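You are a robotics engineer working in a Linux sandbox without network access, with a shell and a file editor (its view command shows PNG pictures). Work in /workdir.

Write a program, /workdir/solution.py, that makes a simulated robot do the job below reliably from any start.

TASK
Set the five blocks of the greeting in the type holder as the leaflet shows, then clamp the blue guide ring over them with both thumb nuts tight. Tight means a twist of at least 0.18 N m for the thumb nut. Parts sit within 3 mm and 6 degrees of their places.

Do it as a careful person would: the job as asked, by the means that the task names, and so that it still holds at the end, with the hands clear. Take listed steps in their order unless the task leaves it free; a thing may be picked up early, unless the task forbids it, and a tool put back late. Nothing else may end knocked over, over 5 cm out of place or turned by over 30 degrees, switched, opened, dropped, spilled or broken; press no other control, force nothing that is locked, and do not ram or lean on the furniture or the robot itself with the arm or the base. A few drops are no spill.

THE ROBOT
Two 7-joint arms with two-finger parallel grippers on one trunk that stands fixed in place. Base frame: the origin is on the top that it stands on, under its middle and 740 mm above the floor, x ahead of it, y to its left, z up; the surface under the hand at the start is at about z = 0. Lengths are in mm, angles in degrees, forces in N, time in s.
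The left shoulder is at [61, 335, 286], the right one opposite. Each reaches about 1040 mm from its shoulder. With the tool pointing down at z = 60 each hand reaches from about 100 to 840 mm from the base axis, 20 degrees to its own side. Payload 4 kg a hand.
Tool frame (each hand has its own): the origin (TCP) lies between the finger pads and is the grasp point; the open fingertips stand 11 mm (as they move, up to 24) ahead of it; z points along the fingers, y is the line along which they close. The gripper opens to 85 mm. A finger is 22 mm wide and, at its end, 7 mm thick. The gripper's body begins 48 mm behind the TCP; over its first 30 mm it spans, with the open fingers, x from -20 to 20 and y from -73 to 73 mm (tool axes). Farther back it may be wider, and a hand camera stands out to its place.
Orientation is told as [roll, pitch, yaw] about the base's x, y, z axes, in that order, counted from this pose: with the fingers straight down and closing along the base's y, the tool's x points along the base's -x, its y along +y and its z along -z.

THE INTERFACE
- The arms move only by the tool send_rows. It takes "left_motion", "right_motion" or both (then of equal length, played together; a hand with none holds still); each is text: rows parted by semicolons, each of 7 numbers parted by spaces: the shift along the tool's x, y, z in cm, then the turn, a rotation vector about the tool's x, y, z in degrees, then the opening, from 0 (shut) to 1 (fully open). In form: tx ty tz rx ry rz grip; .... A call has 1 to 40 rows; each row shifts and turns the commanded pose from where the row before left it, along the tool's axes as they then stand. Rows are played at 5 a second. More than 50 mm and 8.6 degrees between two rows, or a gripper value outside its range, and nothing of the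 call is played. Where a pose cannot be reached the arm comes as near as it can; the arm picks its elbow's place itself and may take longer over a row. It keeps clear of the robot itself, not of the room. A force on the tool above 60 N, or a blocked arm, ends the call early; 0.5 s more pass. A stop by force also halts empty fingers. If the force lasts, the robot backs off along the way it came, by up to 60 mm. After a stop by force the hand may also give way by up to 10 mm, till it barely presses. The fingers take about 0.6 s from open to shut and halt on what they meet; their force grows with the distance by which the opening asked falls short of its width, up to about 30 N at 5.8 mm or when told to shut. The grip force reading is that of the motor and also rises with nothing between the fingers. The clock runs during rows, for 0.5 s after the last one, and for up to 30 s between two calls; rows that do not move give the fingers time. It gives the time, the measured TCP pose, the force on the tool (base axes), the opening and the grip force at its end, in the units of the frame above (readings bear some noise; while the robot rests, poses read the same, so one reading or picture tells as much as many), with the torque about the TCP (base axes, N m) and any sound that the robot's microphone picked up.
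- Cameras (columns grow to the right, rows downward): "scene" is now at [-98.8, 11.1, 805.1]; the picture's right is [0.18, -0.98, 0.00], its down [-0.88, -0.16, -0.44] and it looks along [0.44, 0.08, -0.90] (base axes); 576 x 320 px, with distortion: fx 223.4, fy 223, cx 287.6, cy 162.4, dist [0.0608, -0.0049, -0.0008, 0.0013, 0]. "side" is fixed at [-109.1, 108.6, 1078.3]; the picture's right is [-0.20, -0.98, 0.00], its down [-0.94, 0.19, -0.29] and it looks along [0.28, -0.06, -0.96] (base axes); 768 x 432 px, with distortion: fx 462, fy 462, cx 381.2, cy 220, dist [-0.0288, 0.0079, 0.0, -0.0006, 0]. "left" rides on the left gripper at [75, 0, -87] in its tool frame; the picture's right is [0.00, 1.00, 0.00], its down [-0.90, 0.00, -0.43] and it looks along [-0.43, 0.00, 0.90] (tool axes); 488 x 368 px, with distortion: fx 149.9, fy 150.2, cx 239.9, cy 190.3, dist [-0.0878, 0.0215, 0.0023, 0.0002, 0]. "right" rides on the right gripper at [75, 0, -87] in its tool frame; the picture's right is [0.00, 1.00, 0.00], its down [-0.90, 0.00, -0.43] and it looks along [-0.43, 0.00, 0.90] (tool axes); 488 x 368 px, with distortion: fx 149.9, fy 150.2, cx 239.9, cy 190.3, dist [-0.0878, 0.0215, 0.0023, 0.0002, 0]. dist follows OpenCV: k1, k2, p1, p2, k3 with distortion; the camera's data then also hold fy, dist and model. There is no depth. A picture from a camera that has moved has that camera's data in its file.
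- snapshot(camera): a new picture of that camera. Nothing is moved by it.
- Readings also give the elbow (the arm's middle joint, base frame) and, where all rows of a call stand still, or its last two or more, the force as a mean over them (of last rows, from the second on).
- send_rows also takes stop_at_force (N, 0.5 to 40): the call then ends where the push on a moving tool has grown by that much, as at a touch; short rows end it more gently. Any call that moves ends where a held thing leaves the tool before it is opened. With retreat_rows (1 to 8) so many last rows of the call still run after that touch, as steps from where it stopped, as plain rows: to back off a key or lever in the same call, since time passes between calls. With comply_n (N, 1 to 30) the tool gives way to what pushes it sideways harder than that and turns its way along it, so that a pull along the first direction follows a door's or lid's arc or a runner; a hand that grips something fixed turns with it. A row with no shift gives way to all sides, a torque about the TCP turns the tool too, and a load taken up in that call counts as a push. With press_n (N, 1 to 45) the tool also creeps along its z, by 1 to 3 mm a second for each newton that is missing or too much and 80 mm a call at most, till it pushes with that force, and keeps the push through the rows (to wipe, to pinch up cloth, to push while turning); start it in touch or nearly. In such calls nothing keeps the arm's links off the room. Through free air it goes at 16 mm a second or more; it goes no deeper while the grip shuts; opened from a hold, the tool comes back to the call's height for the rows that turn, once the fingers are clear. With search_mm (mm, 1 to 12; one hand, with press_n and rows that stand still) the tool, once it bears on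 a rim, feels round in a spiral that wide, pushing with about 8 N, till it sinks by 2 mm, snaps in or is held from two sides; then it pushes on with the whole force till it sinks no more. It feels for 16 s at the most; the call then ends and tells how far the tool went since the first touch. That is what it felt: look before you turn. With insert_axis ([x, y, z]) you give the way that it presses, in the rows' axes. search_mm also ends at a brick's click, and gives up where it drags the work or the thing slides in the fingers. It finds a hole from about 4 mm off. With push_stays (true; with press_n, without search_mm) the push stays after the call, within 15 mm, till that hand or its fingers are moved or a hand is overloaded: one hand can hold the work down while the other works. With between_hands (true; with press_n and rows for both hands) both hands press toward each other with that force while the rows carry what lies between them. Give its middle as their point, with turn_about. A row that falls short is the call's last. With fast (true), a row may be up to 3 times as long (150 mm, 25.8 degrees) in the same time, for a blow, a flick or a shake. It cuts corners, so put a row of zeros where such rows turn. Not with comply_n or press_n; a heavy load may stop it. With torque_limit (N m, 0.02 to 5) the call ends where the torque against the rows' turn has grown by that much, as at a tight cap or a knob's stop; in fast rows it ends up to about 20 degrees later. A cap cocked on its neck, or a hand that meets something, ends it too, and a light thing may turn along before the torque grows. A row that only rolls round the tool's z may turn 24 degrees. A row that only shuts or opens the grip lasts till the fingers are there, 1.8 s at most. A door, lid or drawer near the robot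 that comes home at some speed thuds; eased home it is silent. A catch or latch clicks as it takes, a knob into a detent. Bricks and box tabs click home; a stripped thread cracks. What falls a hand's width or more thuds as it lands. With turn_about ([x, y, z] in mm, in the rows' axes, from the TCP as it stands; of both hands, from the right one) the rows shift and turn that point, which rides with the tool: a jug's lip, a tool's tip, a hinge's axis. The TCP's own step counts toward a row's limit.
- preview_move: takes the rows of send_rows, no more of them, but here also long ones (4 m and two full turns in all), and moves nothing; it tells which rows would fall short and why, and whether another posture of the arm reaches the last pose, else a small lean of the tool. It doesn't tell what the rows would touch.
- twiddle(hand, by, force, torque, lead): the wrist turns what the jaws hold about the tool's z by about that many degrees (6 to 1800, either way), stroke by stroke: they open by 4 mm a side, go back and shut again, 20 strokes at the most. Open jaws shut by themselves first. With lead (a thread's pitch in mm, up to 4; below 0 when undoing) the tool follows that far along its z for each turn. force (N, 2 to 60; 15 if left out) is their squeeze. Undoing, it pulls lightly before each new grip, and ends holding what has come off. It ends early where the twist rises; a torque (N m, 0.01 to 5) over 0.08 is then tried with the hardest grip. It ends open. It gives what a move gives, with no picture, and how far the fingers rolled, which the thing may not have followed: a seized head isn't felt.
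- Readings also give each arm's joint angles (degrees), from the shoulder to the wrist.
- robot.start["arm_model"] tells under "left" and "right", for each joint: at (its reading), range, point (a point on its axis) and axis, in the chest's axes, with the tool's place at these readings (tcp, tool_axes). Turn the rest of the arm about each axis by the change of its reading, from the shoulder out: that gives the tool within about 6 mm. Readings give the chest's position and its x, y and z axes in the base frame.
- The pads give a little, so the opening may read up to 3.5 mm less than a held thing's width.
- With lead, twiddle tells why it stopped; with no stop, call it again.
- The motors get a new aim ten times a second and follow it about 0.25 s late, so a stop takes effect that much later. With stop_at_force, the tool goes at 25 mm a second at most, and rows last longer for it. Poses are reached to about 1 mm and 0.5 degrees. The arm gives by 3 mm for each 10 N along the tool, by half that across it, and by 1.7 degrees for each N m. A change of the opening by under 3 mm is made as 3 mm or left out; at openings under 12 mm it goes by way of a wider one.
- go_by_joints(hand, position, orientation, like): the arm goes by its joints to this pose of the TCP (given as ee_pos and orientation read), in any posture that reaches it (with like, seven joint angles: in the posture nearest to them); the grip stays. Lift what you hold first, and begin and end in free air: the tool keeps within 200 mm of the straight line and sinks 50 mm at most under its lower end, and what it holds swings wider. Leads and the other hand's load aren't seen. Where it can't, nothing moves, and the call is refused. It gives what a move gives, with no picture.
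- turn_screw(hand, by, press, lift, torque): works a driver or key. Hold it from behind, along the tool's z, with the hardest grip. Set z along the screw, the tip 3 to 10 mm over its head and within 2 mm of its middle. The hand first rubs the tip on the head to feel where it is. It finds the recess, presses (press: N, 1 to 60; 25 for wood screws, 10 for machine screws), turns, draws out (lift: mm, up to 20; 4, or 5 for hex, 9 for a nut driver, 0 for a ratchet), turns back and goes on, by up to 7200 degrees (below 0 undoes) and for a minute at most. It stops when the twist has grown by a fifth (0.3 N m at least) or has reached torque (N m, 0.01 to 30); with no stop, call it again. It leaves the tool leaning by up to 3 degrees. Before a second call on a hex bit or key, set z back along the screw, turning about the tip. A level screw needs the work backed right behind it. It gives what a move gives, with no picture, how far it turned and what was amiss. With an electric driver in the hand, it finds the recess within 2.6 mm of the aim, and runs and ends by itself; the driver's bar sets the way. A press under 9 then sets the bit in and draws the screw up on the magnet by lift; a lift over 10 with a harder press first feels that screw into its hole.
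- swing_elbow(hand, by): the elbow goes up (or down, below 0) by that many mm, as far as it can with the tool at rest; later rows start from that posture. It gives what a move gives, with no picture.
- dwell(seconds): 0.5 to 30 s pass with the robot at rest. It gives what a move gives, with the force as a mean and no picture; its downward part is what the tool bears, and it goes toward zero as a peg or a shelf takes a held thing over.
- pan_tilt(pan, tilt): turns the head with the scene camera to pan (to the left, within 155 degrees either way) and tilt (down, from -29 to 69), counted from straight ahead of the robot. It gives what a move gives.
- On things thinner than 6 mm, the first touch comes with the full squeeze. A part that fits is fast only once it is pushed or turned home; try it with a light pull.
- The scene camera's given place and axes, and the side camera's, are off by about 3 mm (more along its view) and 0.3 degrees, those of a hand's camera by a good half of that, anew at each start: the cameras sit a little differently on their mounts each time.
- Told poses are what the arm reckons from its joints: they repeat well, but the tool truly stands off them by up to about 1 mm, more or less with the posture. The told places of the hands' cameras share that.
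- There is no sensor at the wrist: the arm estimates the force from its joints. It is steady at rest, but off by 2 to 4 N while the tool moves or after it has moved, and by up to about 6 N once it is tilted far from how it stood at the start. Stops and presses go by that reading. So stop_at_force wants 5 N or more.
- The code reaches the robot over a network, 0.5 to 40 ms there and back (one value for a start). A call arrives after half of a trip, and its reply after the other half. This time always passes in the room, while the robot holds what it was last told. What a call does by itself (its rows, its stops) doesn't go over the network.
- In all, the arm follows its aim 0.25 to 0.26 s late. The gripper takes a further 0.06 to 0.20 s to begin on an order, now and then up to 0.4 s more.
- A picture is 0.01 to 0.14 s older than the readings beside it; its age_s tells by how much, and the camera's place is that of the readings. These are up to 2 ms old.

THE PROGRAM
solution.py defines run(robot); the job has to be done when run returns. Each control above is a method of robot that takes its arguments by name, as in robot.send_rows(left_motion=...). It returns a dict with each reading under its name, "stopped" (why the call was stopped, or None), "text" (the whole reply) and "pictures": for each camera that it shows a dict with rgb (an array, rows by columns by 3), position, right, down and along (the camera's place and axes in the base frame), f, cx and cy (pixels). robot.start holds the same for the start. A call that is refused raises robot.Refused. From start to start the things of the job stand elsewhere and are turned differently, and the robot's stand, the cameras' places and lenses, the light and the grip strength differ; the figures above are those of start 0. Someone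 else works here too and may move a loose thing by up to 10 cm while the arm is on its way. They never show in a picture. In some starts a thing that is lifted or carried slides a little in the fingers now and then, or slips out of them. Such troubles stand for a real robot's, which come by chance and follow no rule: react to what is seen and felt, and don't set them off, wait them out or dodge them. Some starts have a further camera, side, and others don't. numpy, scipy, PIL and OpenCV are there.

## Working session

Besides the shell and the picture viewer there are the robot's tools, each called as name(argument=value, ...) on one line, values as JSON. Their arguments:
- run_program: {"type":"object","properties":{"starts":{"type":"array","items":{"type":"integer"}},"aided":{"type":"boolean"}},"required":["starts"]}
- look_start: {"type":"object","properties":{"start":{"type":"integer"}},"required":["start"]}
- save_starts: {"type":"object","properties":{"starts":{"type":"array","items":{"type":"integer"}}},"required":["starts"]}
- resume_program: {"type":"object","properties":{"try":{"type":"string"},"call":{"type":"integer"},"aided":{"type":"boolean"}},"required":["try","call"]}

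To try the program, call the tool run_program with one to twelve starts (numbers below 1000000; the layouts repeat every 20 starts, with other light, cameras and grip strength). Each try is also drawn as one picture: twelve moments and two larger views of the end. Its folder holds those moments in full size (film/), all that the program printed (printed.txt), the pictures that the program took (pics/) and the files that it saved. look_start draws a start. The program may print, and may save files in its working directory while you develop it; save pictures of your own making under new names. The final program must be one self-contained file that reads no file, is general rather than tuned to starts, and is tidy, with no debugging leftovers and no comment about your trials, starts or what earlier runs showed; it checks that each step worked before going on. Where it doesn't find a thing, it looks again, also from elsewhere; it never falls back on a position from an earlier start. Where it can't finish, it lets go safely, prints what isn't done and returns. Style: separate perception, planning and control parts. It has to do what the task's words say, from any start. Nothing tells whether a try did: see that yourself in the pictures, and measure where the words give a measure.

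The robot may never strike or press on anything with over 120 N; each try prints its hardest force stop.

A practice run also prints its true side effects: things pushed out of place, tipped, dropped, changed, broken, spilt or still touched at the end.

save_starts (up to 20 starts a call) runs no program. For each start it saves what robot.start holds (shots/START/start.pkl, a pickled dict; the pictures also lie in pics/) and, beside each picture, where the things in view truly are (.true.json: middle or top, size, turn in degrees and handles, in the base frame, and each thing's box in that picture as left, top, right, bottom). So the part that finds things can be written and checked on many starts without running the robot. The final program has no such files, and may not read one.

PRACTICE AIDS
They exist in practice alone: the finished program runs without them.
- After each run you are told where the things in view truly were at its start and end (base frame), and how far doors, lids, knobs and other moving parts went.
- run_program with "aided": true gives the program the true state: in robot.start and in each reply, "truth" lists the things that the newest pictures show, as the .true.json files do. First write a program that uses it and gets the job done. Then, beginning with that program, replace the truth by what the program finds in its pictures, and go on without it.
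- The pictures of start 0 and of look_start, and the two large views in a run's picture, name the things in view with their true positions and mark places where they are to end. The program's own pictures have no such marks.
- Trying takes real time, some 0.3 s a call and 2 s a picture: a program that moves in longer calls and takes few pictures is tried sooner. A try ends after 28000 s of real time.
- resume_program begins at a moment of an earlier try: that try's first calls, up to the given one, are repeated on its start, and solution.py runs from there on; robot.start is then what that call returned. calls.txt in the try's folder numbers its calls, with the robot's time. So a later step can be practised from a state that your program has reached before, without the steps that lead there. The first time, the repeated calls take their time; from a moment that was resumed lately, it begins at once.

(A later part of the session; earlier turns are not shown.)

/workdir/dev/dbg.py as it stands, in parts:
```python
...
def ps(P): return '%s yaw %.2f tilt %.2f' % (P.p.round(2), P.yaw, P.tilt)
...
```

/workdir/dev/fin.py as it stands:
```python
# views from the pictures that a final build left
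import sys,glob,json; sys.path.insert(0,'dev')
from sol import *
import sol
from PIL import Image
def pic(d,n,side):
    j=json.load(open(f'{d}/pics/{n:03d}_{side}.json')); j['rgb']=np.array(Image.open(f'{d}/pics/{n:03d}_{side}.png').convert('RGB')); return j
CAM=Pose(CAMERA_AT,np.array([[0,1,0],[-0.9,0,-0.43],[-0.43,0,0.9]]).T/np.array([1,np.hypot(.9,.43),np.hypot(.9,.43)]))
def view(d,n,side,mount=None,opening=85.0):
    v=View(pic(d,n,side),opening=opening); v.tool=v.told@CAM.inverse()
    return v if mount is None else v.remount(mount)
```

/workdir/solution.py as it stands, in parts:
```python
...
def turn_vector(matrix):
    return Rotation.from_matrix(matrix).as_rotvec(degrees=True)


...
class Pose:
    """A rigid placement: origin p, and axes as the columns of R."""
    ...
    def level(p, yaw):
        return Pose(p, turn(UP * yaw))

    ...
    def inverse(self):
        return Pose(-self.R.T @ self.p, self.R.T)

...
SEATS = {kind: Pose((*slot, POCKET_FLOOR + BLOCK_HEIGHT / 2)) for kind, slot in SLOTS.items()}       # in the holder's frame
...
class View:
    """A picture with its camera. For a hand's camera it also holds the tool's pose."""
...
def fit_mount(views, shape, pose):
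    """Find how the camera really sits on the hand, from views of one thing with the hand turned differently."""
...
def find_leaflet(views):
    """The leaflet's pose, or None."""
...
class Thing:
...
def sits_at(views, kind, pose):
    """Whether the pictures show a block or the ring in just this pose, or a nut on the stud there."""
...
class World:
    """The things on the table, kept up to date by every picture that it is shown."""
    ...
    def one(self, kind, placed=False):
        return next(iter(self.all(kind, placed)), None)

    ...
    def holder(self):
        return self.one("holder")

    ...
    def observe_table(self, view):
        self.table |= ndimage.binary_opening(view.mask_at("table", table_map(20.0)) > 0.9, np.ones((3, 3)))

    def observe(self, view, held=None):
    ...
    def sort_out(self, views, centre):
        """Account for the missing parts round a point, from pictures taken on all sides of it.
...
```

```bash
cd /workdir; cat src/n_cell.py src/m_arm.py; cat build.sh dev/mkresume.py
```

```text
# ======================================================================================
# Control: both arms and the cameras
# ======================================================================================

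def hover(arm, tool, opening):
    """The pose above this one at which the hand and its load pass over everything."""
    return raised(tool, opening, SAFE_HEIGHT, arm.load_points, UP if arm.load else way_out(tool))


class Cell:
    """Lets one arm work while the other is out of the way, and keeps the picture of the world fresh."""

    def __init__(self, robot):
        self.robot = robot
        self.arms = {side: Arm(robot, side) for side in ARM_AXIS}
        self.fixed_cameras = [name for name in robot.start["pictures"] if name not in ARM_AXIS]
        self.head = robot.start["head pan, tilt"]
        self.world = None
        self.last_side = None

    def fixed_views(self):
        return [View(self.robot.snapshot(camera=name)["pictures"][name]) for name in self.fixed_cameras]

    def head_views(self):
        """Pictures of the scene camera with the head turned to both sides."""
        for pan in (self.head[0] + 30, self.head[0] - 30):
            self.robot.pan_tilt(pan=float(pan), tilt=60.0)
            yield View(self.robot.snapshot(camera="scene")["pictures"]["scene"])
        self.robot.pan_tilt(pan=float(self.head[0]), tilt=float(min(self.head[1], 68.9)))

    def find_room(self):
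        views = [View(picture) for picture in self.robot.start["pictures"].values()]
        leaflet = find_leaflet(views) or find_leaflet(views + list(self.head_views()))
        if leaflet is None:
            raise GiveUp("the leaflet is not to be seen")
        self.world = World(leaflet)
        for view in views:
            self.world.observe_table(view)

    def obstacles(self, arm):
        return solids(self.world) + self.arms[other(arm.side)].solids()

    def travel(self, arm, goals):
        """Go to the first of the poses that there is a way to. The other arm moves aside if it hangs over it."""
        idle = self.arms[other(arm.side)]
        for goal in itertools.islice(goals, 6):
            claimed = arm_solids(arm.side, goal, Posture(arm.side, [goal]).elbows[0])
            if clearances(idle.side, [idle.aim], FULL_OPENING, claimed).min() < ARM_GAP:
                self.park(idle, claimed)
            if arm.travel(goal, self.obstacles(arm)):
                return True
        return False

    def park(self, arm, claimed=()):
        """Bring an arm up and out of the way; also out of the room that the other arm has claimed."""
        if claimed or not arm.parked:
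            if arm.is_turned_over:
                self.turn_back(arm)
            poses = parking_poses(arm.side, arm.aim, arm.wrist, self.world, self.obstacles(arm), claimed)
            if any(arm.travel(pose, self.obstacles(arm)) for pose in itertools.islice(poses, 6)):
                arm.parked = True
                if arm.is_turned_over:
                    arm.straighten()

    def turn_back(self, arm):
        """With its shoulder turned over an arm does not get far. It rises near by, and takes its usual posture there."""
        azimuth = polar(arm.side, arm.aim)[1]
        for aside in (0.0, 20.0, -20.0, 40.0, -40.0):
            if arm.travel(high_pose(arm.side, azimuth + aside, np.clip(arm.wrist, -120.0, 120.0)), self.obstacles(arm)) and arm.straighten():
                return

    def park_both(self):
        for side in sorted(ARM_AXIS, key=lambda side: side != self.last_side):
            self.park(self.arms[side])

    def use(self, side):
        self.park(self.arms[other(side)])
        if self.arms[side].is_turned_over and not self.arms[side].load:
            self.park(self.arms[side])
        self.last_side = side
        return self.arms[side]

    def look(self, arm):
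        view = arm.snapshot()
        log_view(view)  #dbg
        if arm.load:
            view.hide([(view.tool @ arm.load.hold)(points) for points in hulls(arm.load.kind)])
        self.world.observe(view, arm.load and arm.load.kind)
        return view

    def overview(self, wide=False):
        self.park_both()
        for view in self.fixed_views() + (list(self.head_views()) if wide else []):
            self.world.observe(view)

    def inspect(self, point, side=None, wrist=None, aside=30.0):
        """Take a close picture of a point. Gives the view, or None."""
        def unhandiness(name):
            distance = apart(point, ARM_AXIS[name])
            return not 170 < distance < 760, self.arms[name].mount is None, name != self.last_side, abs(distance - HANDY_RADIUS)

        for name in [side] if side else sorted(ARM_AXIS, key=unhandiness):
            arm = self.arms[name]
            poses = list(itertools.islice(viewpoints(name, arm.aim, arm.wrist, point, self.world, wrist, aside), 0, 40, 7))
            if not poses:
                continue
            if arm.load:
                poses = [hover(arm, pose, arm.opening) for pose in poses]
            elif arm.asked_opening < FULL_OPENING:
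                arm.grip(FULL_OPENING)
            if self.travel(self.use(name), poses):
                return self.look(arm)
        return None

    def views_round(self, point, side=None, wrist=None):
        """Close pictures of a point: a steep one, and then one from each of three sides."""
        steep = self.inspect(point, side, wrist)
        if steep:
            yield steep
            arm = self.arms[self.last_side]
            wrists = (110, 0, -110) if arm.wrist > 0 else (-110, 0, 110)
            yield from filter(None, (self.inspect(point, arm.side, turned, 85.0) for turned in wrists))

    def examine(self, point, views):
        views = list(views)
        if len(views) > 1:
            self.world.sort_out(views, point)

    def follow_hints(self, visits):
        """Look closely at the things that have only been seen from afar, the likeliest first. Yields after each."""
        world = self.world

        def hints():
            return [t for t in world.things if t.view is None and t.kind != "rest" and not t.placed and world.on_table(t.pose.p, -20.0)]

        def dullness(hint):
            here = self.arms[self.last_side].pose.p if self.last_side else world.leaflet.p
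            interest = min(hint.sureness, 1.5) + 2.5 * hint.astray + {"holder": 5.0, "ring": 1.5}.get(hint.kind, 0.0)
            return hint.visits + apart(hint.pose.p, here) / 500 + apart(hint.pose.p, world.leaflet.p) // 600 - interest

        for _ in range(30):
            hint = min((t for t in hints() if t.visits < visits), key=dullness, default=None)
            if hint is None:
                return
            note("hint", hint.kind, hint.pose.p.round(), hint.visits, round(hint.sureness, 2), hint.astray)  #dbg
            point = hint.pose.p
            views = self.views_round(point, wrist=(None, 100, -100, 0)[hint.visits % 4])
            hint.visits += 1
            steep = next(views, None)
            if steep and world.holder and world.holder.view is steep and self.arms[self.last_side].mount is None:
                self.calibrate(self.arms[self.last_side])
            if steep and hint in hints() and hint.kind != "holder" and (world.fallen or hint.visits > 2):
                self.examine(point, [steep, *views])
            yield

    def ways_to_look(self):
        """Looks from ever more places. Yields after each."""
        yield from self.follow_hints(1 if self.world.fallen else 2)
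        self.overview()
        yield from self.follow_hints(3)
        if self.world.holder:
            self.examine(self.world.holder.pose.p, self.views_round(self.world.holder.pose.p))
            yield
        self.world.forget(self.world.fallen)
        self.overview(wide=True)
        yield from self.follow_hints(4)
        for depth, sign in ((90, 1), (260, -1), (430, 1)):
            for along in np.linspace(-380, 380, 5) * sign:
                point = self.world.leaflet((along, -depth, 0))
                if self.world.on_table(point, 0.0) and self.inspect(point):
                    yield
                    yield from self.follow_hints(3)

    def search(self):
        """Look till the holder and all the parts are accounted for. A stray is cleared first, as it may hide the rest."""
        world = self.world

        def suffices():
            return not world.missing or world.strays and "holder" not in world.missing

        if not suffices() and not any(suffices() for _ in self.ways_to_look()):
            raise GiveUp(f"not found: {', '.join(world.missing)}")
        if not world.missing:
            world.forget([t for t in world.things if t.kind in PARTS and not t.placed and t.view is None])

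    def calibrate(self, arm):
        """Learn how the camera sits on the hand from three views of the holder."""
        wrists = (100, 0, -100) if arm.wrist > 0 else (-100, 0, 100)
        views = list(filter(None, (self.inspect(self.world.holder.pose.p, arm.side, wrist) for wrist in wrists)))
        if len(views) > 1:
            mount, fit = fit_mount(views, holder_shape, level_at(self.world.holder.pose, 0.0))
            note("mount", mount, ps(fit.pose), round(fit.share, 2), fit.count)  #dbg
            if fit.share > 0.65 and np.abs(mount[:3]).max() < 7:
                arm.mount = mount
                self.world.move_holder(fit.pose, views[-1])
                return
        raise Setback("the holder could not be measured")


# ======================================================================================
# Control: one arm
# ======================================================================================

TOUCH_FORCE = 5.0
MAX_ROWS = 40
JOINT_SIGNS = {"right": np.ones(7), "left": np.array([-1.0, 1.0, -1.0, 1.0, -1.0, 1.0, -1.0])}


class Setback(Exception):
    """A step has not worked; it can be begun again."""


class GiveUp(Exception):
    """The job cannot be finished."""


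@dataclass
class Load:
    kind: str
    grasp: Grasp
    hold: Pose              # the thing in the tool's frame
    astray: bool


class Arm:
    """Moves one hand, and keeps track of the pose that it is told (aim) and the one that it has (pose).
    The camera's told place has the TCP a little off its reading (bias); sideways, the camera's is what counts."""

    def __init__(self, robot, side):
        self.robot, self.side = robot, side
        self.bias = np.zeros(3)
        self.read(robot.start)
        camera = View(robot.start["pictures"][side]).told
        self.bias = camera.p - self.pose(CAMERA_AT)
        self.camera_to_tool = camera.inverse() @ self.pose.shifted(self.bias)
        self.read(robot.start)
        self.aim = self.pose
        self.asked_opening = FULL_OPENING
        self.mount = None
        self.load = None
        self.parked = False

    def read(self, reply):
        def reading(name):
            return np.array(reply[f"{self.side}_{name}"], float)

        turned = Rotation.from_euler("xyz", reading("orientation"), degrees=True).as_matrix()
        self.pose = Pose(reading("ee_pos") + self.bias * SIDEWAYS, turned @ TOOL_DOWN)
        self.opening = float(reading("grip_width"))
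        self.elbow, self.joints = reading("elbow"), reading("joint angles") * JOINT_SIGNS[self.side]
        self.stopped = reply["stopped"] or ""
        self.reply = reply  #dbg

    @property
    def wrist(self):
        """The wrist's turn, counted on from the real angle of the last joint."""
        turned = self.joints[6] + self.joints[4] * np.cos(np.radians(self.joints[5]))
        return turned + wrap(polar(self.side, self.aim)[3] - turned)

    @property
    def is_turned_over(self):
        """Whether the shoulder is in a posture from which the elbow cannot come straight up."""
        return self.joints[1] < 0 or abs(self.joints[2]) > 110

    @property
    def load_points(self):
        return self.load.hold(outline_points(self.load.kind)) if self.load else None

    def solids(self):
        return arm_solids(self.side, self.pose, self.elbow)

    def snapshot(self):
        view = View(self.robot.snapshot(camera=self.side)["pictures"][self.side], opening=self.opening)
        view.tool = (view.told @ self.camera_to_tool).shifted(-UP * self.bias[2])
        self.bias = self.bias + 0.2 * np.clip(view.tool.p - self.pose.p, -0.5, 0.5)
        note("bias", self.bias, view.tool.p - self.pose.p)  #dbg
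        return view if self.mount is None else view.remount(self.mount)

    def motion(self, poses):
        steps = (a.inverse() @ b for a, b in zip([self.aim, *poses], poses))
        rows = (" ".join(f"{v:.4f}" for v in (*step.p / 10, *turn_vector(step.R), self.asked_opening / FULL_OPENING)) for step in steps)
        return {self.side + "_motion": ";".join(rows)}

    def can_follow(self, poses):
        stride = -(-len(poses) // MAX_ROWS)
        try:
            text = self.robot.preview_move(**self.motion(poses[::-stride][::-1]))["text"]
        except self.robot.Refused:
            return False
        if "fall short" in text: note("preview", text[:300])  #dbg
        return "fall short" not in text

    def follow(self, poses, **options):
        """Go through the poses, one row each. Tells whether the last was reached without a touch."""
        self.parked = False
        for first in range(0, len(poses), MAX_ROWS):
            part, begin = poses[first:first + MAX_ROWS], self.aim
            self.read(self.robot.send_rows(**self.motion(part), **options))
            self.aim = part[-1]
            if self.stopped:
                self.take_stop(begin)
                return False
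            miss = self.aim.step_to(self.pose)
            if np.linalg.norm(miss[:3]) > 12 or np.linalg.norm(miss[3:]) > 5:
                self.aim = self.pose
                raise Setback("the arm fell short")
        return True

    def take_stop(self, begin):
        """Find the aim after a stop. Anything but a touch that was asked for is a setback."""
        way = self.aim.p - begin.p
        if "row's line" in self.stopped and np.linalg.norm(way) > 0.01:
            self.aim = self.aim.shifted(way * (way @ (self.pose.p - self.aim.p)) / (way @ way))
            return
        self.aim = self.pose
        raise Setback(self.stopped)

    def steps(self, start, goal, step, angle=6.0):
        way = start.step_to(goal)
        count = max(1, int(np.ceil(max(np.linalg.norm(way[:3]) / step, np.linalg.norm(way[3:]) / angle))))
        return [start.nudged(way * (i + 1) / count) for i in range(count)]

    def through(self, *goals, step=12.0, angle=6.0):
        """Straight from goal to goal."""
        poses = [pose for a, b in zip([self.aim, *goals], goals) for pose in self.steps(a, b, step, angle)]
        self.follow(poses + poses[-1:])

    def lower(self, by, slow=8.0, force=TOUCH_FORCE, step=1.5, way=UP):
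        """Straight down, the last part slowly, till something is felt. Tells whether it was.
        The force reading is coarse, so only a stop that comes again at the same height counts."""
        goal, last = self.aim.shifted(-way * by), np.inf
        while self.aim.p[2] > goal.p[2] + 0.3:
            brake = goal.shifted(way * min(slow, self.aim.p[2] - goal.p[2]))
            poses = self.steps(self.aim, brake, 5.0) + self.steps(brake, goal, step)
            if self.follow(poses, stop_at_force=force):
                return False
            if last - self.pose.p[2] < 0.8:
                return True
            last = self.pose.p[2]
        return True

    def settle(self, goal, tolerance=0.4, tries=3):
        """Come down onto a pose from just above it, and again till the reading agrees with it."""
        self.through(goal.shifted(UP * 4), goal)
        for _ in range(tries - 1):
            miss = self.pose.step_to(goal)
            if np.hypot(*miss[:2]) < tolerance and abs(miss[5]) < 0.7 * tolerance:
                break
            aim = self.aim.nudged(0.7 * miss)
            self.through(aim.shifted(UP * 4), aim)
        note("settle", self.pose.step_to(goal).round(2))  #dbg

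    def grip(self, opening):
        self.asked_opening = float(np.clip(opening, 0, FULL_OPENING))
        self.follow([self.aim] * 2)

    def travel(self, goal, obstacles):
        """Go to a pose on a way that is clear of the obstacles. Tells whether there was one."""
        for _ in range(2):
            self.trust_reading()
            ways = routes(self.side, self.aim, self.wrist, goal, self.opening, obstacles, self.load_points)
            poses = next(filter(self.can_follow, itertools.islice(ways, 5)), None)
            if poses is None:
                note("no way to", ps(goal))  #dbg
                return False
            self.follow(poses + poses[-1:])
            if np.linalg.norm(self.pose.p - goal.p) < 2.5:
                break
        self.raise_elbow()
        return True

    def trust_reading(self):
        """In free air the hand is where it is told to be; what stops have left uncertain ends here."""
        miss = self.aim.step_to(self.pose)
        if np.linalg.norm(miss[:3]) > 1.6 or np.linalg.norm(miss[3:]) > 0.8:
            self.aim = self.pose

    def wind(self, point, wrist):
        """Bring the upright hand to a point near by, and turn it till the wrist stands so."""
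        self.through(*(upright(self.side, point, turned) for turned in np.linspace(self.wrist, wrist, 4)[1:]), angle=8.0)

    def twiddle(self, by, torque):
        """Turn what is between the fingers along its thread. Gives the twist that stopped that, or zero."""
        self.read(self.robot.twiddle(hand=self.side, by=by, lead=THREAD_PITCH * float(np.sign(by)), torque=torque))
        self.aim, self.asked_opening = self.pose, self.opening
        note("twiddle", self.pose.p, self.opening, self.reply["t"], [line for line in self.reply["text"].split("\n") if "rolled" in line or "strokes" in line], self.joints.round())  #dbg
        slipped = re.search(r"about ([\d.]+) N m", self.stopped)
        return torque if "torque asked for" in self.stopped else float(slipped[1]) if slipped else 0.0

    def straighten(self):
        """High above the table: go by the joints into the posture with the elbow up. Tells whether that has worked."""
        arm = Posture(self.side, [self.aim])
        joints = np.r_[bearing(arm.outward[0]), arm.slant, 0.0, self.joints[3], np.ravel(arm.wrist_angles)] * JOINT_SIGNS[self.side]
        orientation = Rotation.from_matrix(self.aim.R @ TOOL_DOWN).as_euler("xyz", degrees=True)
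        position = self.aim.p - self.bias * SIDEWAYS
        try:
            self.read(self.robot.go_by_joints(hand=self.side, position=position.tolist(), orientation=orientation.tolist(), like=joints.tolist()))
        except self.robot.Refused:
            note("straightening refused", joints.round(), self.joints)  #dbg
            return False
        note("straightened", joints.round(), self.joints, self.reply["t"])  #dbg
        self.trust_reading()
        return not self.is_turned_over

    def raise_elbow(self):
        highest = Posture(self.side, [self.pose]).elbows[0]
        if np.linalg.norm(highest - self.elbow) > 110 and highest[2] - self.elbow[2] > 12:
            self.read(self.robot.swing_elbow(hand=self.side, by=float(min(highest[2] - self.elbow[2], 400.0))))
            note("elbow", highest.round(), self.elbow, self.joints)  #dbg
            self.trust_reading()


#!/bin/bash
# usage: build.sh            the final file
#        build.sh dev [exp]  with logging, and an experiment's run() at the end
if [ "$1" = dev ]; then shift; cat src/[a-z]_*.py dev/dbg.py "$@" > solution.py; else cat src/[a-z]_*.py | grep -v '#dbg$' > solution.py; fi
cat src/[a-z]_*.py dev/dbg.py > dev/sol.py
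python3 -m py_compile solution.py
# mkresume.py RUN CALL [exp.py] : builds solution.py that goes on from a checkpoint
import sys,glob,base64,subprocess,zlib
d=sorted(glob.glob('runs/%s*'%sys.argv[1]))[0]; n=int(sys.argv[2])
cp=max(int(f[-7:-4]) if f[-8]=='p' else int(f[-8:-4]) for f in glob.glob(d+'/cp*.pkl') if int(f.split('/cp')[1][:-4])<=n)
data=base64.b64encode(zlib.compress(open(f'{d}/cp{cp:03d}.pkl','rb').read())).decode()
extra=open(sys.argv[3]).read() if len(sys.argv)>3 else 'def go_on(job):\n    job.run()\n'
open('dev/_resume.py','w').write(f'''
import base64, zlib
{extra}
def run(robot):
    LOG['calls'] = {n}
    robot = Counted(robot)
    job = unflat(pickle.loads(zlib.decompress(base64.b64decode("{data}"))), robot)
    for arm in job.cell.arms.values(): arm.read(robot.start)
    go_on(job)
''')
subprocess.run(['./build.sh','dev','dev/_resume.py'],check=True)
print('resume', d.split('/')[-1], n)
```

```bash
cd /workdir; cat src/a_base.py src/d_stray.py; ls runs/039_start44; ls dev
```

```text
"""Set a greeting in a type holder, lay the guide ring over it and screw down both thumb nuts.

The file has four parts: what is known of the things and the robot, perception, planning and
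control. Lengths are in mm, angles in degrees, forces in N; places are in the base frame.
"""
import copy
import itertools
import re
from collections import Counter
from dataclasses import dataclass, replace
from functools import cached_property, lru_cache, partial

import cv2
import numpy as np
from scipy import ndimage
from scipy.spatial import ConvexHull, cKDTree
from scipy.spatial.transform import Rotation
from scipy.special import ndtr

# ======================================================================================
# The things and the robot
# ======================================================================================

PLATE = (156.0, 92.0)           # the holder's plate; its long side is the holder's x
PLATE_TOP = 15.0
POCKET, POCKET_FLOOR = (54.9, 42.9), 6.0
POCKET_PLAY = 0.45              # between the set type and each wall of the pocket
STUD_X, STUD_TOP = 60.0, 44.0
COLLAR_RADIUS, COLLAR_TOP = 12.0, 25.0

BLOCK_WIDTH, BLOCK_HEIGHT = 14.0, 23.0
BLOCK_LENGTH = {"a": 18.0, "have": 36.0, "heart": 23.0, "day": 31.0, "lovely": 54.0}
SLOTS = {"a": (-18.0, 14.0), "have": (9.0, 14.0), "heart": (-15.5, -14.0), "day": (11.5, -14.0), "lovely": (0.0, 0.0)}    # in the leaflet's order

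RING_OUTER, RING_INNER, RING_THICK = 45.0, 35.0, 6.0
TAB_END, TAB_WIDTH, HOLE_RADIUS = 74.0, 28.0, 3.2
REST_TOP = 12.0
REST_BARS = [(np.array([x, 0.0, 6.0]), np.array(half)) for x, half in ((26, (4.0, 50.0, 6.0)), (-26, (4.0, 50.0, 6.0)), (0, (26.0, 7.0, 6.0)))]

NUT_RADIUS, NUT_HEIGHT, NUT_HEAD, NUT_NECK, NUT_BORE = 12.9, 15.0, 8.5, 7.0, 3.25
THREAD_PITCH = 1.0

SMALL = (*BLOCK_LENGTH, "nut")
PARTS = (*SLOTS, "ring", "nut", "nut")

ARM_AXIS = {"left": np.array([60.0, 330.0]), "right": np.array([60.0, -330.0])}
SHOULDER_Z, WRIST_TO_TCP = 286.0, 309.5
FULL_OPENING = 85.0
CAMERA_AT = np.array([75.0, 0.0, -87.0])
TOOL_DOWN = np.diag([-1.0, 1.0, -1.0])
UP, SIDEWAYS = np.array([0.0, 0.0, 1.0]), np.array([1.0, 1.0, 0.0])
CORNER_SIGNS = np.array(list(itertools.product((-1.0, 1.0), repeat=3)))


def wrap(angle, period=360.0):
    return (angle + period / 2) % period - period / 2


def heading(angle):
    return np.array([np.cos(np.radians(angle)), np.sin(np.radians(angle)), 0.0])


def bearing(vector):
    return float(np.degrees(np.arctan2(vector[1], vector[0])))


def turn(vector):
    """Rotation matrix of a rotation vector."""
    return cv2.Rodrigues(np.radians(np.asarray(vector, float)))[0]


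def turn_vector(matrix):
    return Rotation.from_matrix(matrix).as_rotvec(degrees=True)


def apart(a, b):
    """Distance of two points as seen from above."""
    return float(np.hypot(a[0] - b[0], a[1] - b[1]))


def spaced(half, step):
    """The middles of equal pieces, each about a step long, from -half to half."""
    count = max(1, round(2 * half / step))
    return (np.arange(count) + 0.5) * 2 * half / count - half


class Pose:
    """A rigid placement: origin p, and axes as the columns of R."""

    def __init__(self, p=(0.0, 0.0, 0.0), R=None):
        self.p = np.array(p, float)
        self.R = np.eye(3) if R is None else np.array(R, float)

    @staticmethod
    def level(p, yaw):
        return Pose(p, turn(UP * yaw))

    @staticmethod
    def tool(p, yaw, lean=(0.0, 0.0, 0.0)):
        """A tool that points down, then leans by a level rotation vector."""
        return Pose(p, turn(lean) @ turn(UP * yaw) @ TOOL_DOWN)

    def __matmul__(self, other):
        return Pose(self.p + self.R @ other.p, self.R @ other.R)

    def __call__(self, points):
        return np.asarray(points, float) @ self.R.T + self.p

    def inverse(self):
        return Pose(-self.R.T @ self.p, self.R.T)

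    def shifted(self, by):
        return Pose(self.p + by, self.R)

    def nudged(self, step):
        """Shifted by step[:3] and turned about the own origin by step[3:], in the parent's axes."""
        return Pose(self.p + step[:3], turn(step[3:]) @ self.R)

    def step_to(self, other):
        return np.r_[other.p - self.p, turn_vector(other.R @ self.R.T)]

    @property
    def yaw(self):
        return bearing(self.R[:, 0])

    @property
    def tilt(self):
        return float(np.degrees(np.arccos(np.clip(self.R[2, 2], -1, 1))))

    def yaw_and_lean(self):
        """The arguments that Pose.tool makes this orientation from."""
        axis = np.cross(-UP, self.R[:, 2])
        size = np.linalg.norm(axis)
        lean = axis / max(size, 1e-9) * np.degrees(np.arctan2(size, -self.R[2, 2]))
        return bearing((turn(-lean) @ self.R @ TOOL_DOWN)[:, 0]), lean


def slide(a, b):
    """How far two poses differ; a degree counts as half a millimetre."""
    return np.linalg.norm(a.step_to(b) / [1, 1, 1, 2, 2, 2])


SEATS = {kind: Pose((*slot, POCKET_FLOOR + BLOCK_HEIGHT / 2)) for kind, slot in SLOTS.items()}       # in the holder's frame
SEATS["ring"] = Pose(UP * (COLLAR_TOP + RING_THICK))
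NUT_SEATS = [SEATS["ring"] @ Pose((x, 0, NUT_HEIGHT / 2)) for x in (STUD_X, -STUD_X)]


def half_size(kind):
    """Half the extent of a block or nut. Their origins are in their middles; a block's x is its length, its z the printed face."""
    if kind == "nut":
        return np.array([NUT_RADIUS, NUT_RADIUS, NUT_HEIGHT / 2])
    return np.array([BLOCK_LENGTH[kind], BLOCK_WIDTH, BLOCK_HEIGHT]) / 2


def corners(kind):
    """Points whose hull is the outline of a block or nut."""
    if kind == "nut":
        return np.array([heading(a) + UP * s for a in range(0, 360, 20) for s in (1, -1)]) * half_size(kind)
    return CORNER_SIGNS * half_size(kind)


def hulls(kind):
    """Point sets whose hulls cover a block, a nut or the ring. The ring's origin is in its upper face."""
    if kind != "ring":
        return [corners(kind)]
    disc = [RING_OUTER * heading(a) - UP * z for a in range(0, 360, 20) for z in (0, RING_THICK)]
    return [np.array(disc), (CORNER_SIGNS - UP) * [TAB_END, TAB_WIDTH / 2, RING_THICK / 2]]


class Solid:
    """A box, or with rounding an upright cylinder; a hollow in it; and the margin that is kept from it."""

    def __init__(self, pose, half, rounding=0.0, margin=0.0, hollow=None):
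        self.pose, self.half, self.rounding, self.margin, self.hollow = pose, np.array(half, float), rounding, margin, hollow

    @staticmethod
    def rod(a, b, radius, margin=2.5):
        a, b = np.array(a, float), np.array(b, float)
        along = Rotation.align_vectors([b - a], [UP])[0].as_matrix()
        return Solid(Pose((a + b) / 2, along), (0, 0, np.linalg.norm(b - a) / 2), radius, margin)

    def distance(self, points):
        x, y, z = np.moveaxis(np.abs((points - self.pose.p) @ self.pose.R) - self.half, -1, 0)
        flat = np.hypot(np.maximum(x, 0), np.maximum(y, 0)) + np.minimum(np.maximum(x, y), 0) - self.rounding
        distance = np.hypot(np.maximum(flat, 0), np.maximum(z, 0)) + np.minimum(np.maximum(flat, z), 0)
        if self.hollow:
            distance = np.maximum(distance, -self.hollow.distance(points))
        return distance - self.margin


TABLE = Solid(Pose((0, 0, -100)), (3000, 3000, 100), margin=1.0)
ROBOT_SOLIDS = [Solid.rod((0, 0, 0), (0, 0, 60), 47), Solid(Pose((0, 0, 80)), (42, 22, 25), margin=2.5),
                Solid.rod((-5, 0, 100), (-120, 0, 700), 22), Solid.rod((-130, 0, 700), (-130, 0, 950), 120),
                *(Solid.rod((*axis, 0), (*axis, SHOULDER_Z + 55), 52, 6.0) for axis in ARM_AXIS.values())]


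def thing_solids(thing, margin=0.0):
    pose = thing.pose
    if thing.kind in BLOCK_LENGTH:
        return [Solid(pose, half_size(thing.kind), 0.0, margin)]
    if thing.kind == "nut":
        return [Solid(pose, (0, 0, NUT_HEIGHT / 2), NUT_RADIUS, margin)]
    if thing.kind == "ring":
        middle = pose @ Pose(-UP * RING_THICK / 2)
        bore = Solid(middle, (0, 0, 100), RING_INNER)
        return [Solid(middle, (0, 0, RING_THICK / 2), RING_OUTER, margin, bore),
                Solid(middle, (TAB_END, TAB_WIDTH / 2, RING_THICK / 2), 0.0, margin, bore)]
    if thing.kind == "rest":
        return [Solid(pose @ Pose(centre), half, 0.0, margin) for centre, half in REST_BARS]
    if thing.kind == "holder":
        pocket = Solid(pose @ Pose(UP * (POCKET_FLOOR + 100)), (POCKET[0] / 2, POCKET[1] / 2, 100))
        plate = Solid(pose @ Pose(UP * PLATE_TOP / 2), (PLATE[0] / 2, PLATE[1] / 2, PLATE_TOP / 2), 0.0, 0.4 * margin, pocket)
        return [plate] + [Solid(pose @ Pose((x, 0, top / 2)), (0, 0, top / 2), radius, margin)
                          for x in (STUD_X, -STUD_X) for radius, top in ((COLLAR_RADIUS, COLLAR_TOP), (3.0, STUD_TOP))]
    return [Solid(Pose((*pose.p[:2], 12.0)), (0, 0, 12.0), 0.8 * thing.radius, margin)]


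def finger_reach(opening):
    """How far the fingertips stand ahead of the TCP."""
    return -32.6 + np.sqrt(57.0 ** 2 - (opening / 2 - 5.8) ** 2)


# ======================================================================================
# Perception: a thing that has fallen and may lie anyhow, from pictures taken all round it
# ======================================================================================

STRAY_RANGE = 90.0          # how far from the point that the pictures aim at it is looked for
LARGEST_HEAP = 10000        # pixels; a larger patch of one colour is the floor
QUARTER_TURNS = [(0, 0, 0), (180, 0, 0), (90, 0, 0), (0, 90, 0)]


def box_skin(half, step):
    rows = []
    for axis, sign in FACES:
        points = list(itertools.product(*([sign * h] if i == axis else spaced(h, step) for i, h in enumerate(half))))
        normal = np.eye(3)[axis] * sign * 4 * np.prod(half) / half[axis] / len(points)
        rows += [np.r_[point, normal] for point in points]
    return np.array(rows)


def turned_skin(profile, step):
    """The profile is a list of (radius, height) that has the outside on its left."""
    rows = []
    for a, b in itertools.pairwise(np.array(profile)):
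        shares = spaced(0.5, step / np.linalg.norm(b - a)) + 0.5
        for radius, z in a + np.outer(shares, b - a):
            angles = spaced(180.0, np.degrees(step / radius))
            out, up = (b - a)[::-1] * [-1, 1] * 2 * np.pi * radius / len(shares) / len(angles)
            rows += [np.r_[radius * heading(angle) + z * UP, out * heading(angle) + up * UP] for angle in angles]
    return np.array(rows)


@lru_cache(maxsize=None)
def skin(kind):
    """Points spread over a thing, and their outward normals, each as long as the area that it stands for."""
    if kind == "ring":
        tab = box_skin(np.array([TAB_END - RING_OUTER, TAB_WIDTH, RING_THICK]) / 2, 5.0)
        rows = [tab + [s * (TAB_END + RING_OUTER) / 2, 0, -RING_THICK / 2, 0, 0, 0] for s in (1, -1)]
        profile = [(RING_INNER, -RING_THICK), (RING_INNER, 0), (RING_OUTER, 0), (RING_OUTER, -RING_THICK), (RING_INNER, -RING_THICK)]
        rows = np.vstack(rows + [turned_skin(profile, 5.0)])
    elif kind == "nut":
        top, shoulder = NUT_HEIGHT / 2, NUT_HEIGHT / 2 - NUT_HEAD
        rows = turned_skin([(NUT_BORE, top), (NUT_RADIUS, top), (NUT_RADIUS, shoulder), (NUT_NECK, shoulder), (NUT_NECK, -top), (NUT_BORE, -top)], 2.6)
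    else:
        rows = box_skin(half_size(kind), 2.5 + BLOCK_LENGTH[kind] / 60)
    return rows[:, :3], rows[:, 3:]


def colour_of(kind):
    return "blue" if kind == "ring" else "warm"


def thing_hulls(thing, growth=1.0):
    """Point sets whose hulls cover a wooden, brass or blue thing."""
    if thing.kind == "rest":
        return [thing.pose(centre + CORNER_SIGNS * (half + 25 * (growth - 1))) for centre, half in REST_BARS]
    return [thing.pose(points * growth) for points in hulls(thing.kind)]


class Relief:
    """The height of the known things round a point. They are made a little slimmer, so that a stray may lean on them."""

    def __init__(self, centre, things):
        self.step, line, levels = 1.5, spaced(2 * STRAY_RANGE, 1.5), np.arange(1.0, 70.0)
        self.corner = centre[:2] + line[0]
        grid = np.stack(np.meshgrid(line, line, indexing="ij"), -1) + centre[:2]
        self.heights = np.zeros(grid.shape[:2])
        for solid in (solid for thing in things for solid in thing_solids(thing)):
            near = np.linalg.norm(grid - solid.pose.p[:2], axis=-1) < np.linalg.norm(solid.half) + solid.rounding
            columns = np.pad(grid[near], ((0, 0), (0, 1)))[:, None] + np.outer(levels, UP)
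            self.heights[near] = np.maximum(self.heights[near], ((solid.distance(columns) < -0.9) * (levels + 1)).max(1))

    def gap(self, points):
        """How high points are above it."""
        cells = np.clip(np.round((points[..., :2] - self.corner) / self.step).astype(int), 0, len(self.heights) - 1)
        return points[..., 2] - self.heights[cells[..., 0], cells[..., 1]]


class Witness:
    """What one picture says of a stray: 1 where its colour shows and no known thing explains that, -1 where it doesn't show."""

    def __init__(self, view, kind, things, relief, on_table):
        self.view, colour = view, colour_of(kind)
        rays = view.rays(np.moveaxis(np.indices(view.blind.shape)[::-1], 0, -1))
        slopes = rays / np.minimum(rays[..., 2:], -1e-3)
        floor = np.zeros(view.blind.shape)
        for z in np.arange(1.0, 48.0, 2.0):
            floor[relief.gap(view.camera.p + slopes * (z - view.camera.p[2])) < 0] = z
        alike = [points for t in things if t.kind != "holder" and colour_of(t.kind) == colour for points in thing_hulls(t, 1.06)]
        on_wood = np.where(view.masks["brass"], 0.6, -0.3) if kind == "nut" else 0.0
        patches = ndimage.label(view.masks[colour])[0]
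        may_be_part = (np.bincount(patches.ravel())[patches] < LARGEST_HEAP) & on_table(view.camera.p - slopes * view.camera.p[2], 0.0)
        says = np.where(view.masks[colour], np.where(view.shadow(alike), on_wood, may_be_part), -1.0)
        says *= view.sees(view.camera.p + slopes * (15.0 - view.camera.p[2]))
        self.maps = np.dstack([cv2.GaussianBlur(says, (0, 0), 1.0), floor, inkiness(view.rgb)]).astype(np.float32)

    def at(self, points):
        """For rows of points: what it says of them, whether no known thing hides them, and their inkiness."""
        pixels = self.view.project(points).astype(np.float32)
        says, floor, ink = np.moveaxis(cv2.remap(self.maps, pixels, None, cv2.INTER_LINEAR), -1, 0)
        open_to_it = points[..., 2] > floor - 2.0
        return says * open_to_it, open_to_it, ink


class StraySearch:
    """Finds the pose in which a thing covers most of its unexplained colour and least of any other, while it rests on something."""

    def __init__(self, views, kind, centre, things, on_table):
        self.kind, self.centre = kind, centre
        self.relief = Relief(centre, things)
        self.witnesses = [Witness(view, kind, things, self.relief, on_table) for view in views]
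        self.points, self.normals = skin(kind)
        self.section = np.linalg.norm(self.normals, axis=1).sum() / 4
        self.random = np.random.default_rng(0)

    def placed(self, p, R):
        return p[:, None] + self.points @ R.transpose(0, 2, 1)

    def areas(self, p, R):
        """For each pose, witness and point of the skin: the area that it shows, times what the witness says."""
        points, areas = self.placed(p, R), []
        for witness in self.witnesses:
            sight = np.einsum("ni,nij->nj", witness.view.camera.p - p, R)
            facing = np.maximum(sight / np.linalg.norm(sight, axis=1, keepdims=True) @ self.normals.T, 0)
            areas.append(facing * witness.at(points)[0] / len(self.witnesses))
        return np.stack(areas, 1)

    def rate(self, p, R):
        gap = self.relief.gap(self.placed(p, R)).min(1)
        return self.areas(p, R).sum((1, 2)) / self.section - 0.05 * np.maximum(np.abs(gap - 0.5) - 1.0, 0)

    def rested(self, p, R):
        return p - np.outer(self.relief.gap(self.placed(p, R)).min(1), UP)

    def seeds(self):
        """Points that show the unexplained colour from all sides."""
        points = self.centre * SIDEWAYS + self.random.uniform((-STRAY_RANGE, -STRAY_RANGE, 0), (STRAY_RANGE, STRAY_RANGE, 55), (300, 300, 3))
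        says = np.array([witness.at(points)[0] for witness in self.witnesses])
        return points[(says.mean(0) > 0.3) & (says.min(0) > -0.4) & (self.relief.gap(points) > 0)]

    def climb(self, seeds, R, may_tilt):
        """Let many poses improve by ever smaller random steps, and keep ever fewer of them. Gives the best score and pose."""
        inner = self.random.choice(self.points, len(R)) * (1.0 if self.kind == "ring" else self.random.random((len(R), 1)))
        p = self.rested(self.random.choice(seeds, len(R)) - np.einsum("nij,nj->ni", R, inner), R)
        scores = self.rate(p, R)
        ways = np.r_[1, 1, 1, np.array([may_tilt, may_tilt, 1]) * 70 / np.linalg.norm(self.points, axis=1).max()]
        for size, count in ((6, 120), (4, 60), (3, 30), (2, 16), (1.4, 10), (0.9, 6), (0.5, 3)):
            keep = np.argsort(-scores)[:count]
            p, R, scores = p[keep], R[keep], scores[keep]
            for _ in range(5):
                parents = np.tile(np.arange(count), max(5, 120 // count))
                steps = self.random.normal(size=(len(parents), 6)) * ways * size * (self.random.random((len(parents), 6)) < 0.6)
                new_R = np.vstack([R, Rotation.from_rotvec(steps[:, 3:], degrees=True).as_matrix() @ R[parents]])
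                new_p = np.vstack([p, p[parents] + steps[:, :3]])
                new_scores = np.r_[scores, self.rate(new_p[count:], new_R[count:])]
                best = new_scores.reshape(-1, count).argmax(0) * count + np.arange(count)
                p, R, scores = new_p[best], new_R[best], new_scores[best]
        best = scores.argmax()
        return scores[best], Pose(p[best], R[best])

    def run(self, count=2500):
        """The area that the stray explains and its pose, or None. A pose flat on a face is preferred."""
        seeds = self.seeds()
        if len(seeds) < 12:
            return None
        yaws = Rotation.from_rotvec(np.outer(self.random.uniform(0, 360, count), UP), degrees=True)
        faces = Rotation.from_rotvec(self.random.choice(QUARTER_TURNS[:1] if self.kind == "ring" else QUARTER_TURNS, count), degrees=True)
        tilts = Rotation.from_rotvec(self.random.normal(size=(count, 3)) * (14 if self.kind == "ring" else 40), degrees=True)
        flat_score, flat = self.climb(seeds, (yaws * faces).as_matrix(), False)
        score, pose = self.climb(seeds, (tilts * yaws * faces).as_matrix(), True)
        note("stray", self.kind, len(seeds), "flat %.3f" % flat_score, ps(flat), "free %.3f" % score, ps(pose))  #dbg
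        if flat_score > score - 0.025:
            score, pose = flat_score, Pose(self.rested(flat.p[None], flat.R[None])[0], flat.R)
        areas = self.areas(pose.p[None], pose.R[None])
        note("stray purity %.2f" % (areas.sum() / np.abs(areas).sum()))  #dbg
        if score < 0.15 or areas.sum() < 0.72 * np.abs(areas).sum():
            return None
        return score * self.section, self.print_up(pose) if self.kind in BLOCK_LENGTH else pose

    def print_up(self, pose):
        """Of the poses in which a block takes up the same room, the one that has the print where ink shows, or else out of sight."""
        half = half_size(self.kind)
        middle = np.array([[(x, y, half[2]) for x in spaced(4.0, 1.0) for y in spaced(3.0, 1.0)]])

        def ink_shown(option):
            total = 0.0
            for witness in self.witnesses:
                sight = witness.view.camera.p - option(UP * half[2])
                says, open_to_it, ink = witness.at(option(middle))
                weight = max(option.R[:, 2] @ sight / np.linalg.norm(sight) - 0.2, 0.0)
                total += weight * np.mean(open_to_it * (says > -0.2) * (np.minimum(ink, 0.2) - 0.045))
            note("ink", ps(option), round(total, 3))  #dbg
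            return total

        turns = [(0, 0, 0), (0, 180, 0)] + ([(0, 90, 0), (0, -90, 0)] if half[0] == half[2] else [])
        return max((pose @ Pose(R=turn(vector)) for vector in turns), key=ink_shown)


calls.txt
film
film.png
pics
printed.txt
solution.py
_resume.py
dbg.py
e30.py
e40.py
e41.py
e50.py
e51.py
e52.py
e53.py
e_park.py
e_push.py
exp3.py
exp4.py
exp5.py
exp6.py
exp7.py
exp8.py
exp9.py
exp_short.py
expc.py
faces.pkl
fin.py
geo.py
geo2.py
glyphs.txt
lib0.py
mkglyph.py
mkresume.py
pairs.pkl
pairs.py
ph.py
pv.py
pz.py
rows.npy
rp.py
scenes0.png
scenes1.png
sol.py
sum.sh
t1.py
t10.py
t11.py
t12.py
t13.py
t14.py
t15.py
t16.py
t17.py
t18.py
t19.py
t2.py
t20.py
t21.py
t22.py
t23.py
t24.py
t25.py
t26.py
t27.py
t28.py
t29.py
t3.py
t30.py
t31.py
t32.py
t33.py
t4.py
t40.py
t41.py
t42.py
t43.py
t44.py
t45.py
t5.py
t6.py
t7.py
t8.py
t9.py
tab.py
tdepth.py
tmap.py
truth.py
tw.py
v.png
v1.png
v2.png
v3.png
v4.png
vis.py
```

```bash
cd /workdir; ./build.sh; cmp solution.py backup/solution_039.py && echo same; cat dev/dbg.py; cat > dev/t50.py <<'E'
import sys; sys.path.insert(0,'dev')
from fin import *
import pickle
d='runs/039_start44'
vs=[view(d,n,'left') for n in (14,18,23)]
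mount,fit=fit_mount(vs,holder_shape,Pose.level((333,446,0),140))
print(mount,ps(fit.pose),fit.share)
start=[View(pic(d,0,n)) for n in ('scene','side','left','right')]
leaf=find_leaflet(start); print(ps(leaf))
w=World(leaf)
for v in start: w.observe_table(v)
for v in vs: w.observe_table(v)
views=[view(d,n,'left',mount) for n in (213,216,219,223)]
for flip in (0,180):
    pose=fit.pose@Pose.level((0,0,0),flip)
    print(flip, sits_at(views[:2],'have',pose@SEATS['have']))
    if sits_at(views[:2],'have',pose@SEATS['have']): break
w.things=[Thing('holder',pose,views[0])]+[Thing(k,pose@SEATS[k],placed=True) for k in ('a','have','heart')]
for v in views: w.observe(v)
w.sort_out(views,pose(SEATS['day'].p))
for t in w.things: print(t.kind,ps(t.pose),t.placed,t.astray,t.view is not None)
day=w.one('day'); rel=w.holder.pose.inverse()@day.pose
print(rel.p.round(1),turn_vector(rel.R).round(1))
for t in w.things: t.view = t.view and True
pickle.dump(w,open('/tmp/w44.pkl','wb'))
E
python3 dev/t50.py
```

```text
same


import pickle, time
np.set_printoptions(suppress=True, linewidth=200, precision=2)
QUIET = []
LOG = {'n': 0, 'calls': 0, 'truth': None, 't0': time.time(), 'robot': None}
def note(*a):
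    if not QUIET: print('   [%d]' % LOG['calls'], *a)
def show(a, tag=''):
    r = a.reply; e = a.aim.step_to(a.pose)
    print('%-8s' % tag, a.pose.p.round(1), 'err', e.round(1), 'F', r[a.side+'_wrist_force'], 'w', a.opening, 'q', r[a.side+'_joint angles'], (a.stopped or '')[:90], r['t'])
def packed(v):
    d = dict(v.__dict__); d['rgb'] = d['rgb'].astype(np.float16); d.pop('masks', None)
    for k in ('told', 'camera', 'tool'):
        if d[k] is not None: d[k] = (d[k].p, d[k].R)
    return d
def keep(v, name):
    pickle.dump(packed(v), open(name+'.pkl', 'wb')); return v
def load(name):
    d = pickle.load(open(name, 'rb')); v = View.__new__(View); d['rgb'] = balanced(d['rgb'].astype(np.float32))
    for k in ('told', 'camera', 'tool'):
        if d[k] is not None: d[k] = Pose(*d[k])
    d.setdefault('blind', np.zeros(d['rgb'].shape[:2], np.uint8))
    v.__dict__.update(d); return v
def log_view(v):
    v.truth = LOG['truth']
    keep(v, 'v%03d' % LOG['calls']); note('view', v.tool.p.round() if v.tool else '')
def true(r, name):
    t = [t for t in r['truth'] if t['name'].startswith({'a': 'shortest', 'nut': 'thumb', 'ring': 'guide', 'holder': 'type h', 'rest': 'ring rest'}.get(name, name))]
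    return [Pose.level(x['centre'], x['yaw']) for x in t]
def ps(P): return '%s yaw %.2f tilt %.2f' % (P.p.round(2), P.yaw, P.tilt)
def report(world):
    note('leaflet', ps(world.leaflet))
    for t in world.things: note('thing', t.kind, ps(t.pose), t.view is not None, round(t.sureness, 2))
def flat(o):
    if isinstance(o, Pose): return ('Pose', o.p, o.R)
    if isinstance(o, View): return ('View',)
    if isinstance(o, (Thing, World, Arm, Load, Grasp, Cell, Job)): return ('obj', type(o).__name__, {k: flat(v) for k, v in o.__dict__.items() if k not in ('robot', 'reply', 'troubles')})
    if isinstance(o, list): return [flat(v) for v in o]
    if isinstance(o, dict): return {k: flat(v) for k, v in o.items()}
    return o
def unflat(o, robot):
    if isinstance(o, tuple) and o and isinstance(o[0], str):
        if o[0] == 'Pose': return Pose(*o[1:])
        if o[0] == 'View': return View.__new__(View)
        if o[0] == 'obj':
            x = globals()[o[1]].__new__(globals()[o[1]]); x.__dict__.update({k: unflat(v, robot) for k, v in o[2].items()})
            if o[1] in ('Arm', 'Cell'): x.robot = robot
            if o[1] == 'Job': x.troubles = (Setback, robot.Refused)
            return x
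    if isinstance(o, list): return [unflat(v, robot) for v in o]
    if isinstance(o, dict): return {k: unflat(v, robot) for k, v in o.items()}
    return o
def checkpoint(job):
    pickle.dump(flat(job), open('cp%03d.pkl' % LOG['calls'], 'wb')); print('== checkpoint', LOG['calls'], job.to_do[:1], 'real %.0f' % (time.time()-LOG['t0']))
class Counted:
    def __init__(self, robot): self.robot = robot; self.start = robot.start; self.Refused = robot.Refused
    def __getattr__(self, name):
        f = getattr(self.robot, name)
        def call(**k):
            LOG['calls'] += 1
            r = f(**k)
            if r.get('stopped') and "row's line" not in r['stopped']: note('STOP', r['stopped'][:200])
            if name == 'snapshot' and r.get('truth'): LOG['truth'] = r['truth']
            for line in r.get('text', '').split('\n'):
                if any(w in line.lower() for w in ('sound', 'heard', 'thud', 'crack', 'click')): note('SOUND', line[:200])
            for key in r:
                if 'sound' in key or 'hear' in key or 'micro' in key: note('SOUND', key, r[key])
            return r
        return call
plain_run = run
def run(robot):
    plain_run(Counted(robot))
def peek(arm, tag=''):
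    v = arm.snapshot(); log_view(v); note('peek', tag, arm.opening, arm.reply[arm.side + '_wrist_force'])
[-0.13  0.57  0.51 -0.02 -0.24 -0.  ] [332.72 445.46   0.01] yaw 139.92 tilt 0.05 0.9801652892561984
[485.32 213.03   0.  ] yaw -132.00 tilt 0.00
   [0] sits have [(0.98, [0.7, 0.7]), (0.97, [0.8, 0.7])]
0 True
   [0] sits have [(0.98, [0.7, 0.7]), (0.97, [0.8, 0.7])]
   [0] holder fit [332.49 445.39  -0.04] yaw 139.89 tilt 0.02 0.93 183 32
   [0] identify [255. 389.  12.] 660 [('a', 0.218), ('nut', 0.066)]
   [0] holder fit [332.37 445.39   0.11] yaw 139.87 tilt 0.01 0.92 111 33
   [0] track nut [-0.4  0.2 -0. ] 0.067
   [0] holder fit [332.72 445.94  -0.02] yaw 139.84 tilt 0.01 0.98 127 23
   [0] identify [465. 352.  12.] 1985 [('lovely', 0.117), ('heart', 0.228)]
   [0] sureness lovely 0.3
   [0] holder fit [332.89 445.73  -0.01] yaw 139.93 tilt 0.01 0.97 139 24
   [0] track nut [ 0.8 -0.4  0. ] 0.068
   [0] track lovely [-0.5 -0.5  0.3] 0.075
   [0] sureness lovely 1.0
   [0] holder fit [332.49 445.39  -0.04] yaw 139.89 tilt 0.02 0.93 183 32
   [0] sits day [(0.07, [-4.2, 4.2]), (0.2, [-4.2, 4.2]), (0.11, [0.2, 4.2]), (0.31, [2.2, 1.2])]
   [0] displaced day [(0.64, [0.8, -8.2]), (0.68, [1.4, -8.2]), (0.34, [0.5, -8.2]), (0.61, [-0.7, -8.2])]
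   [0] ring fit [332.02 447.87  30.33] yaw 81.82 tilt 12.00 0.04 21 18 91 0.0
   [0] ring fit [332.02 447.87  30.33] yaw 81.82 tilt 12.00 0.04 21 18 91 0.0
   [0] stray day 938 flat 0.755 [334.14 464.71  21.51] yaw -38.01 tilt 90.00 free 0.860 [334.51 465.58  18.94] yaw -38.16 tilt 132.05
   [0] stray purity 0.99
   [0] ink [334.51 465.58  18.94] yaw -38.16 tilt 132.05 0.0
   [0] ink [334.51 465.58  18.94] yaw 141.84 tilt 47.95 0.046
   [0] stray nut 846 flat 0.994 [331.06 467.29  15.6 ] yaw 173.10 tilt 0.00 free 1.032 [330.29 466.7   19.02] yaw -167.92 tilt 146.56
   [0] stray purity 0.97
   [0] found day [334.51 465.58  18.94] yaw 141.84 tilt 47.95 False True
   [0] ring fit [332.02 447.87  30.33] yaw 81.82 tilt 12.00 0.04 21 18 91 0.0
   [0] ring fit [332.02 447.87  30.33] yaw 81.82 tilt 12.00 0.04 21 18 91 0.0
holder [332.49 445.39  -0.04] yaw 139.89 tilt 0.02 False False True
a [337.25 423.08  17.46] yaw 139.89 tilt 0.02 True False False
have [316.59 440.47  17.47] yaw 139.89 tilt 0.02 True False False
heart [353.37 446.1   17.46] yaw 139.89 tilt 0.02 True False False
ring [243.46 204.36  18.  ] yaw -130.25 tilt 0.00 False False False
rest [243.46 204.36   0.  ] yaw -130.25 tilt 0.00 False False False
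nut [255.57 388.85   7.5 ] yaw 0.00 tilt 0.00 False False True
lovely [459.5  353.67  11.48] yaw -3.99 tilt 0.01 False False True
day [334.51 465.58  18.94] yaw 141.84 tilt 47.95 False True True
[ 11.5 -16.7  19. ] [47.9  1.4  1.6]
```

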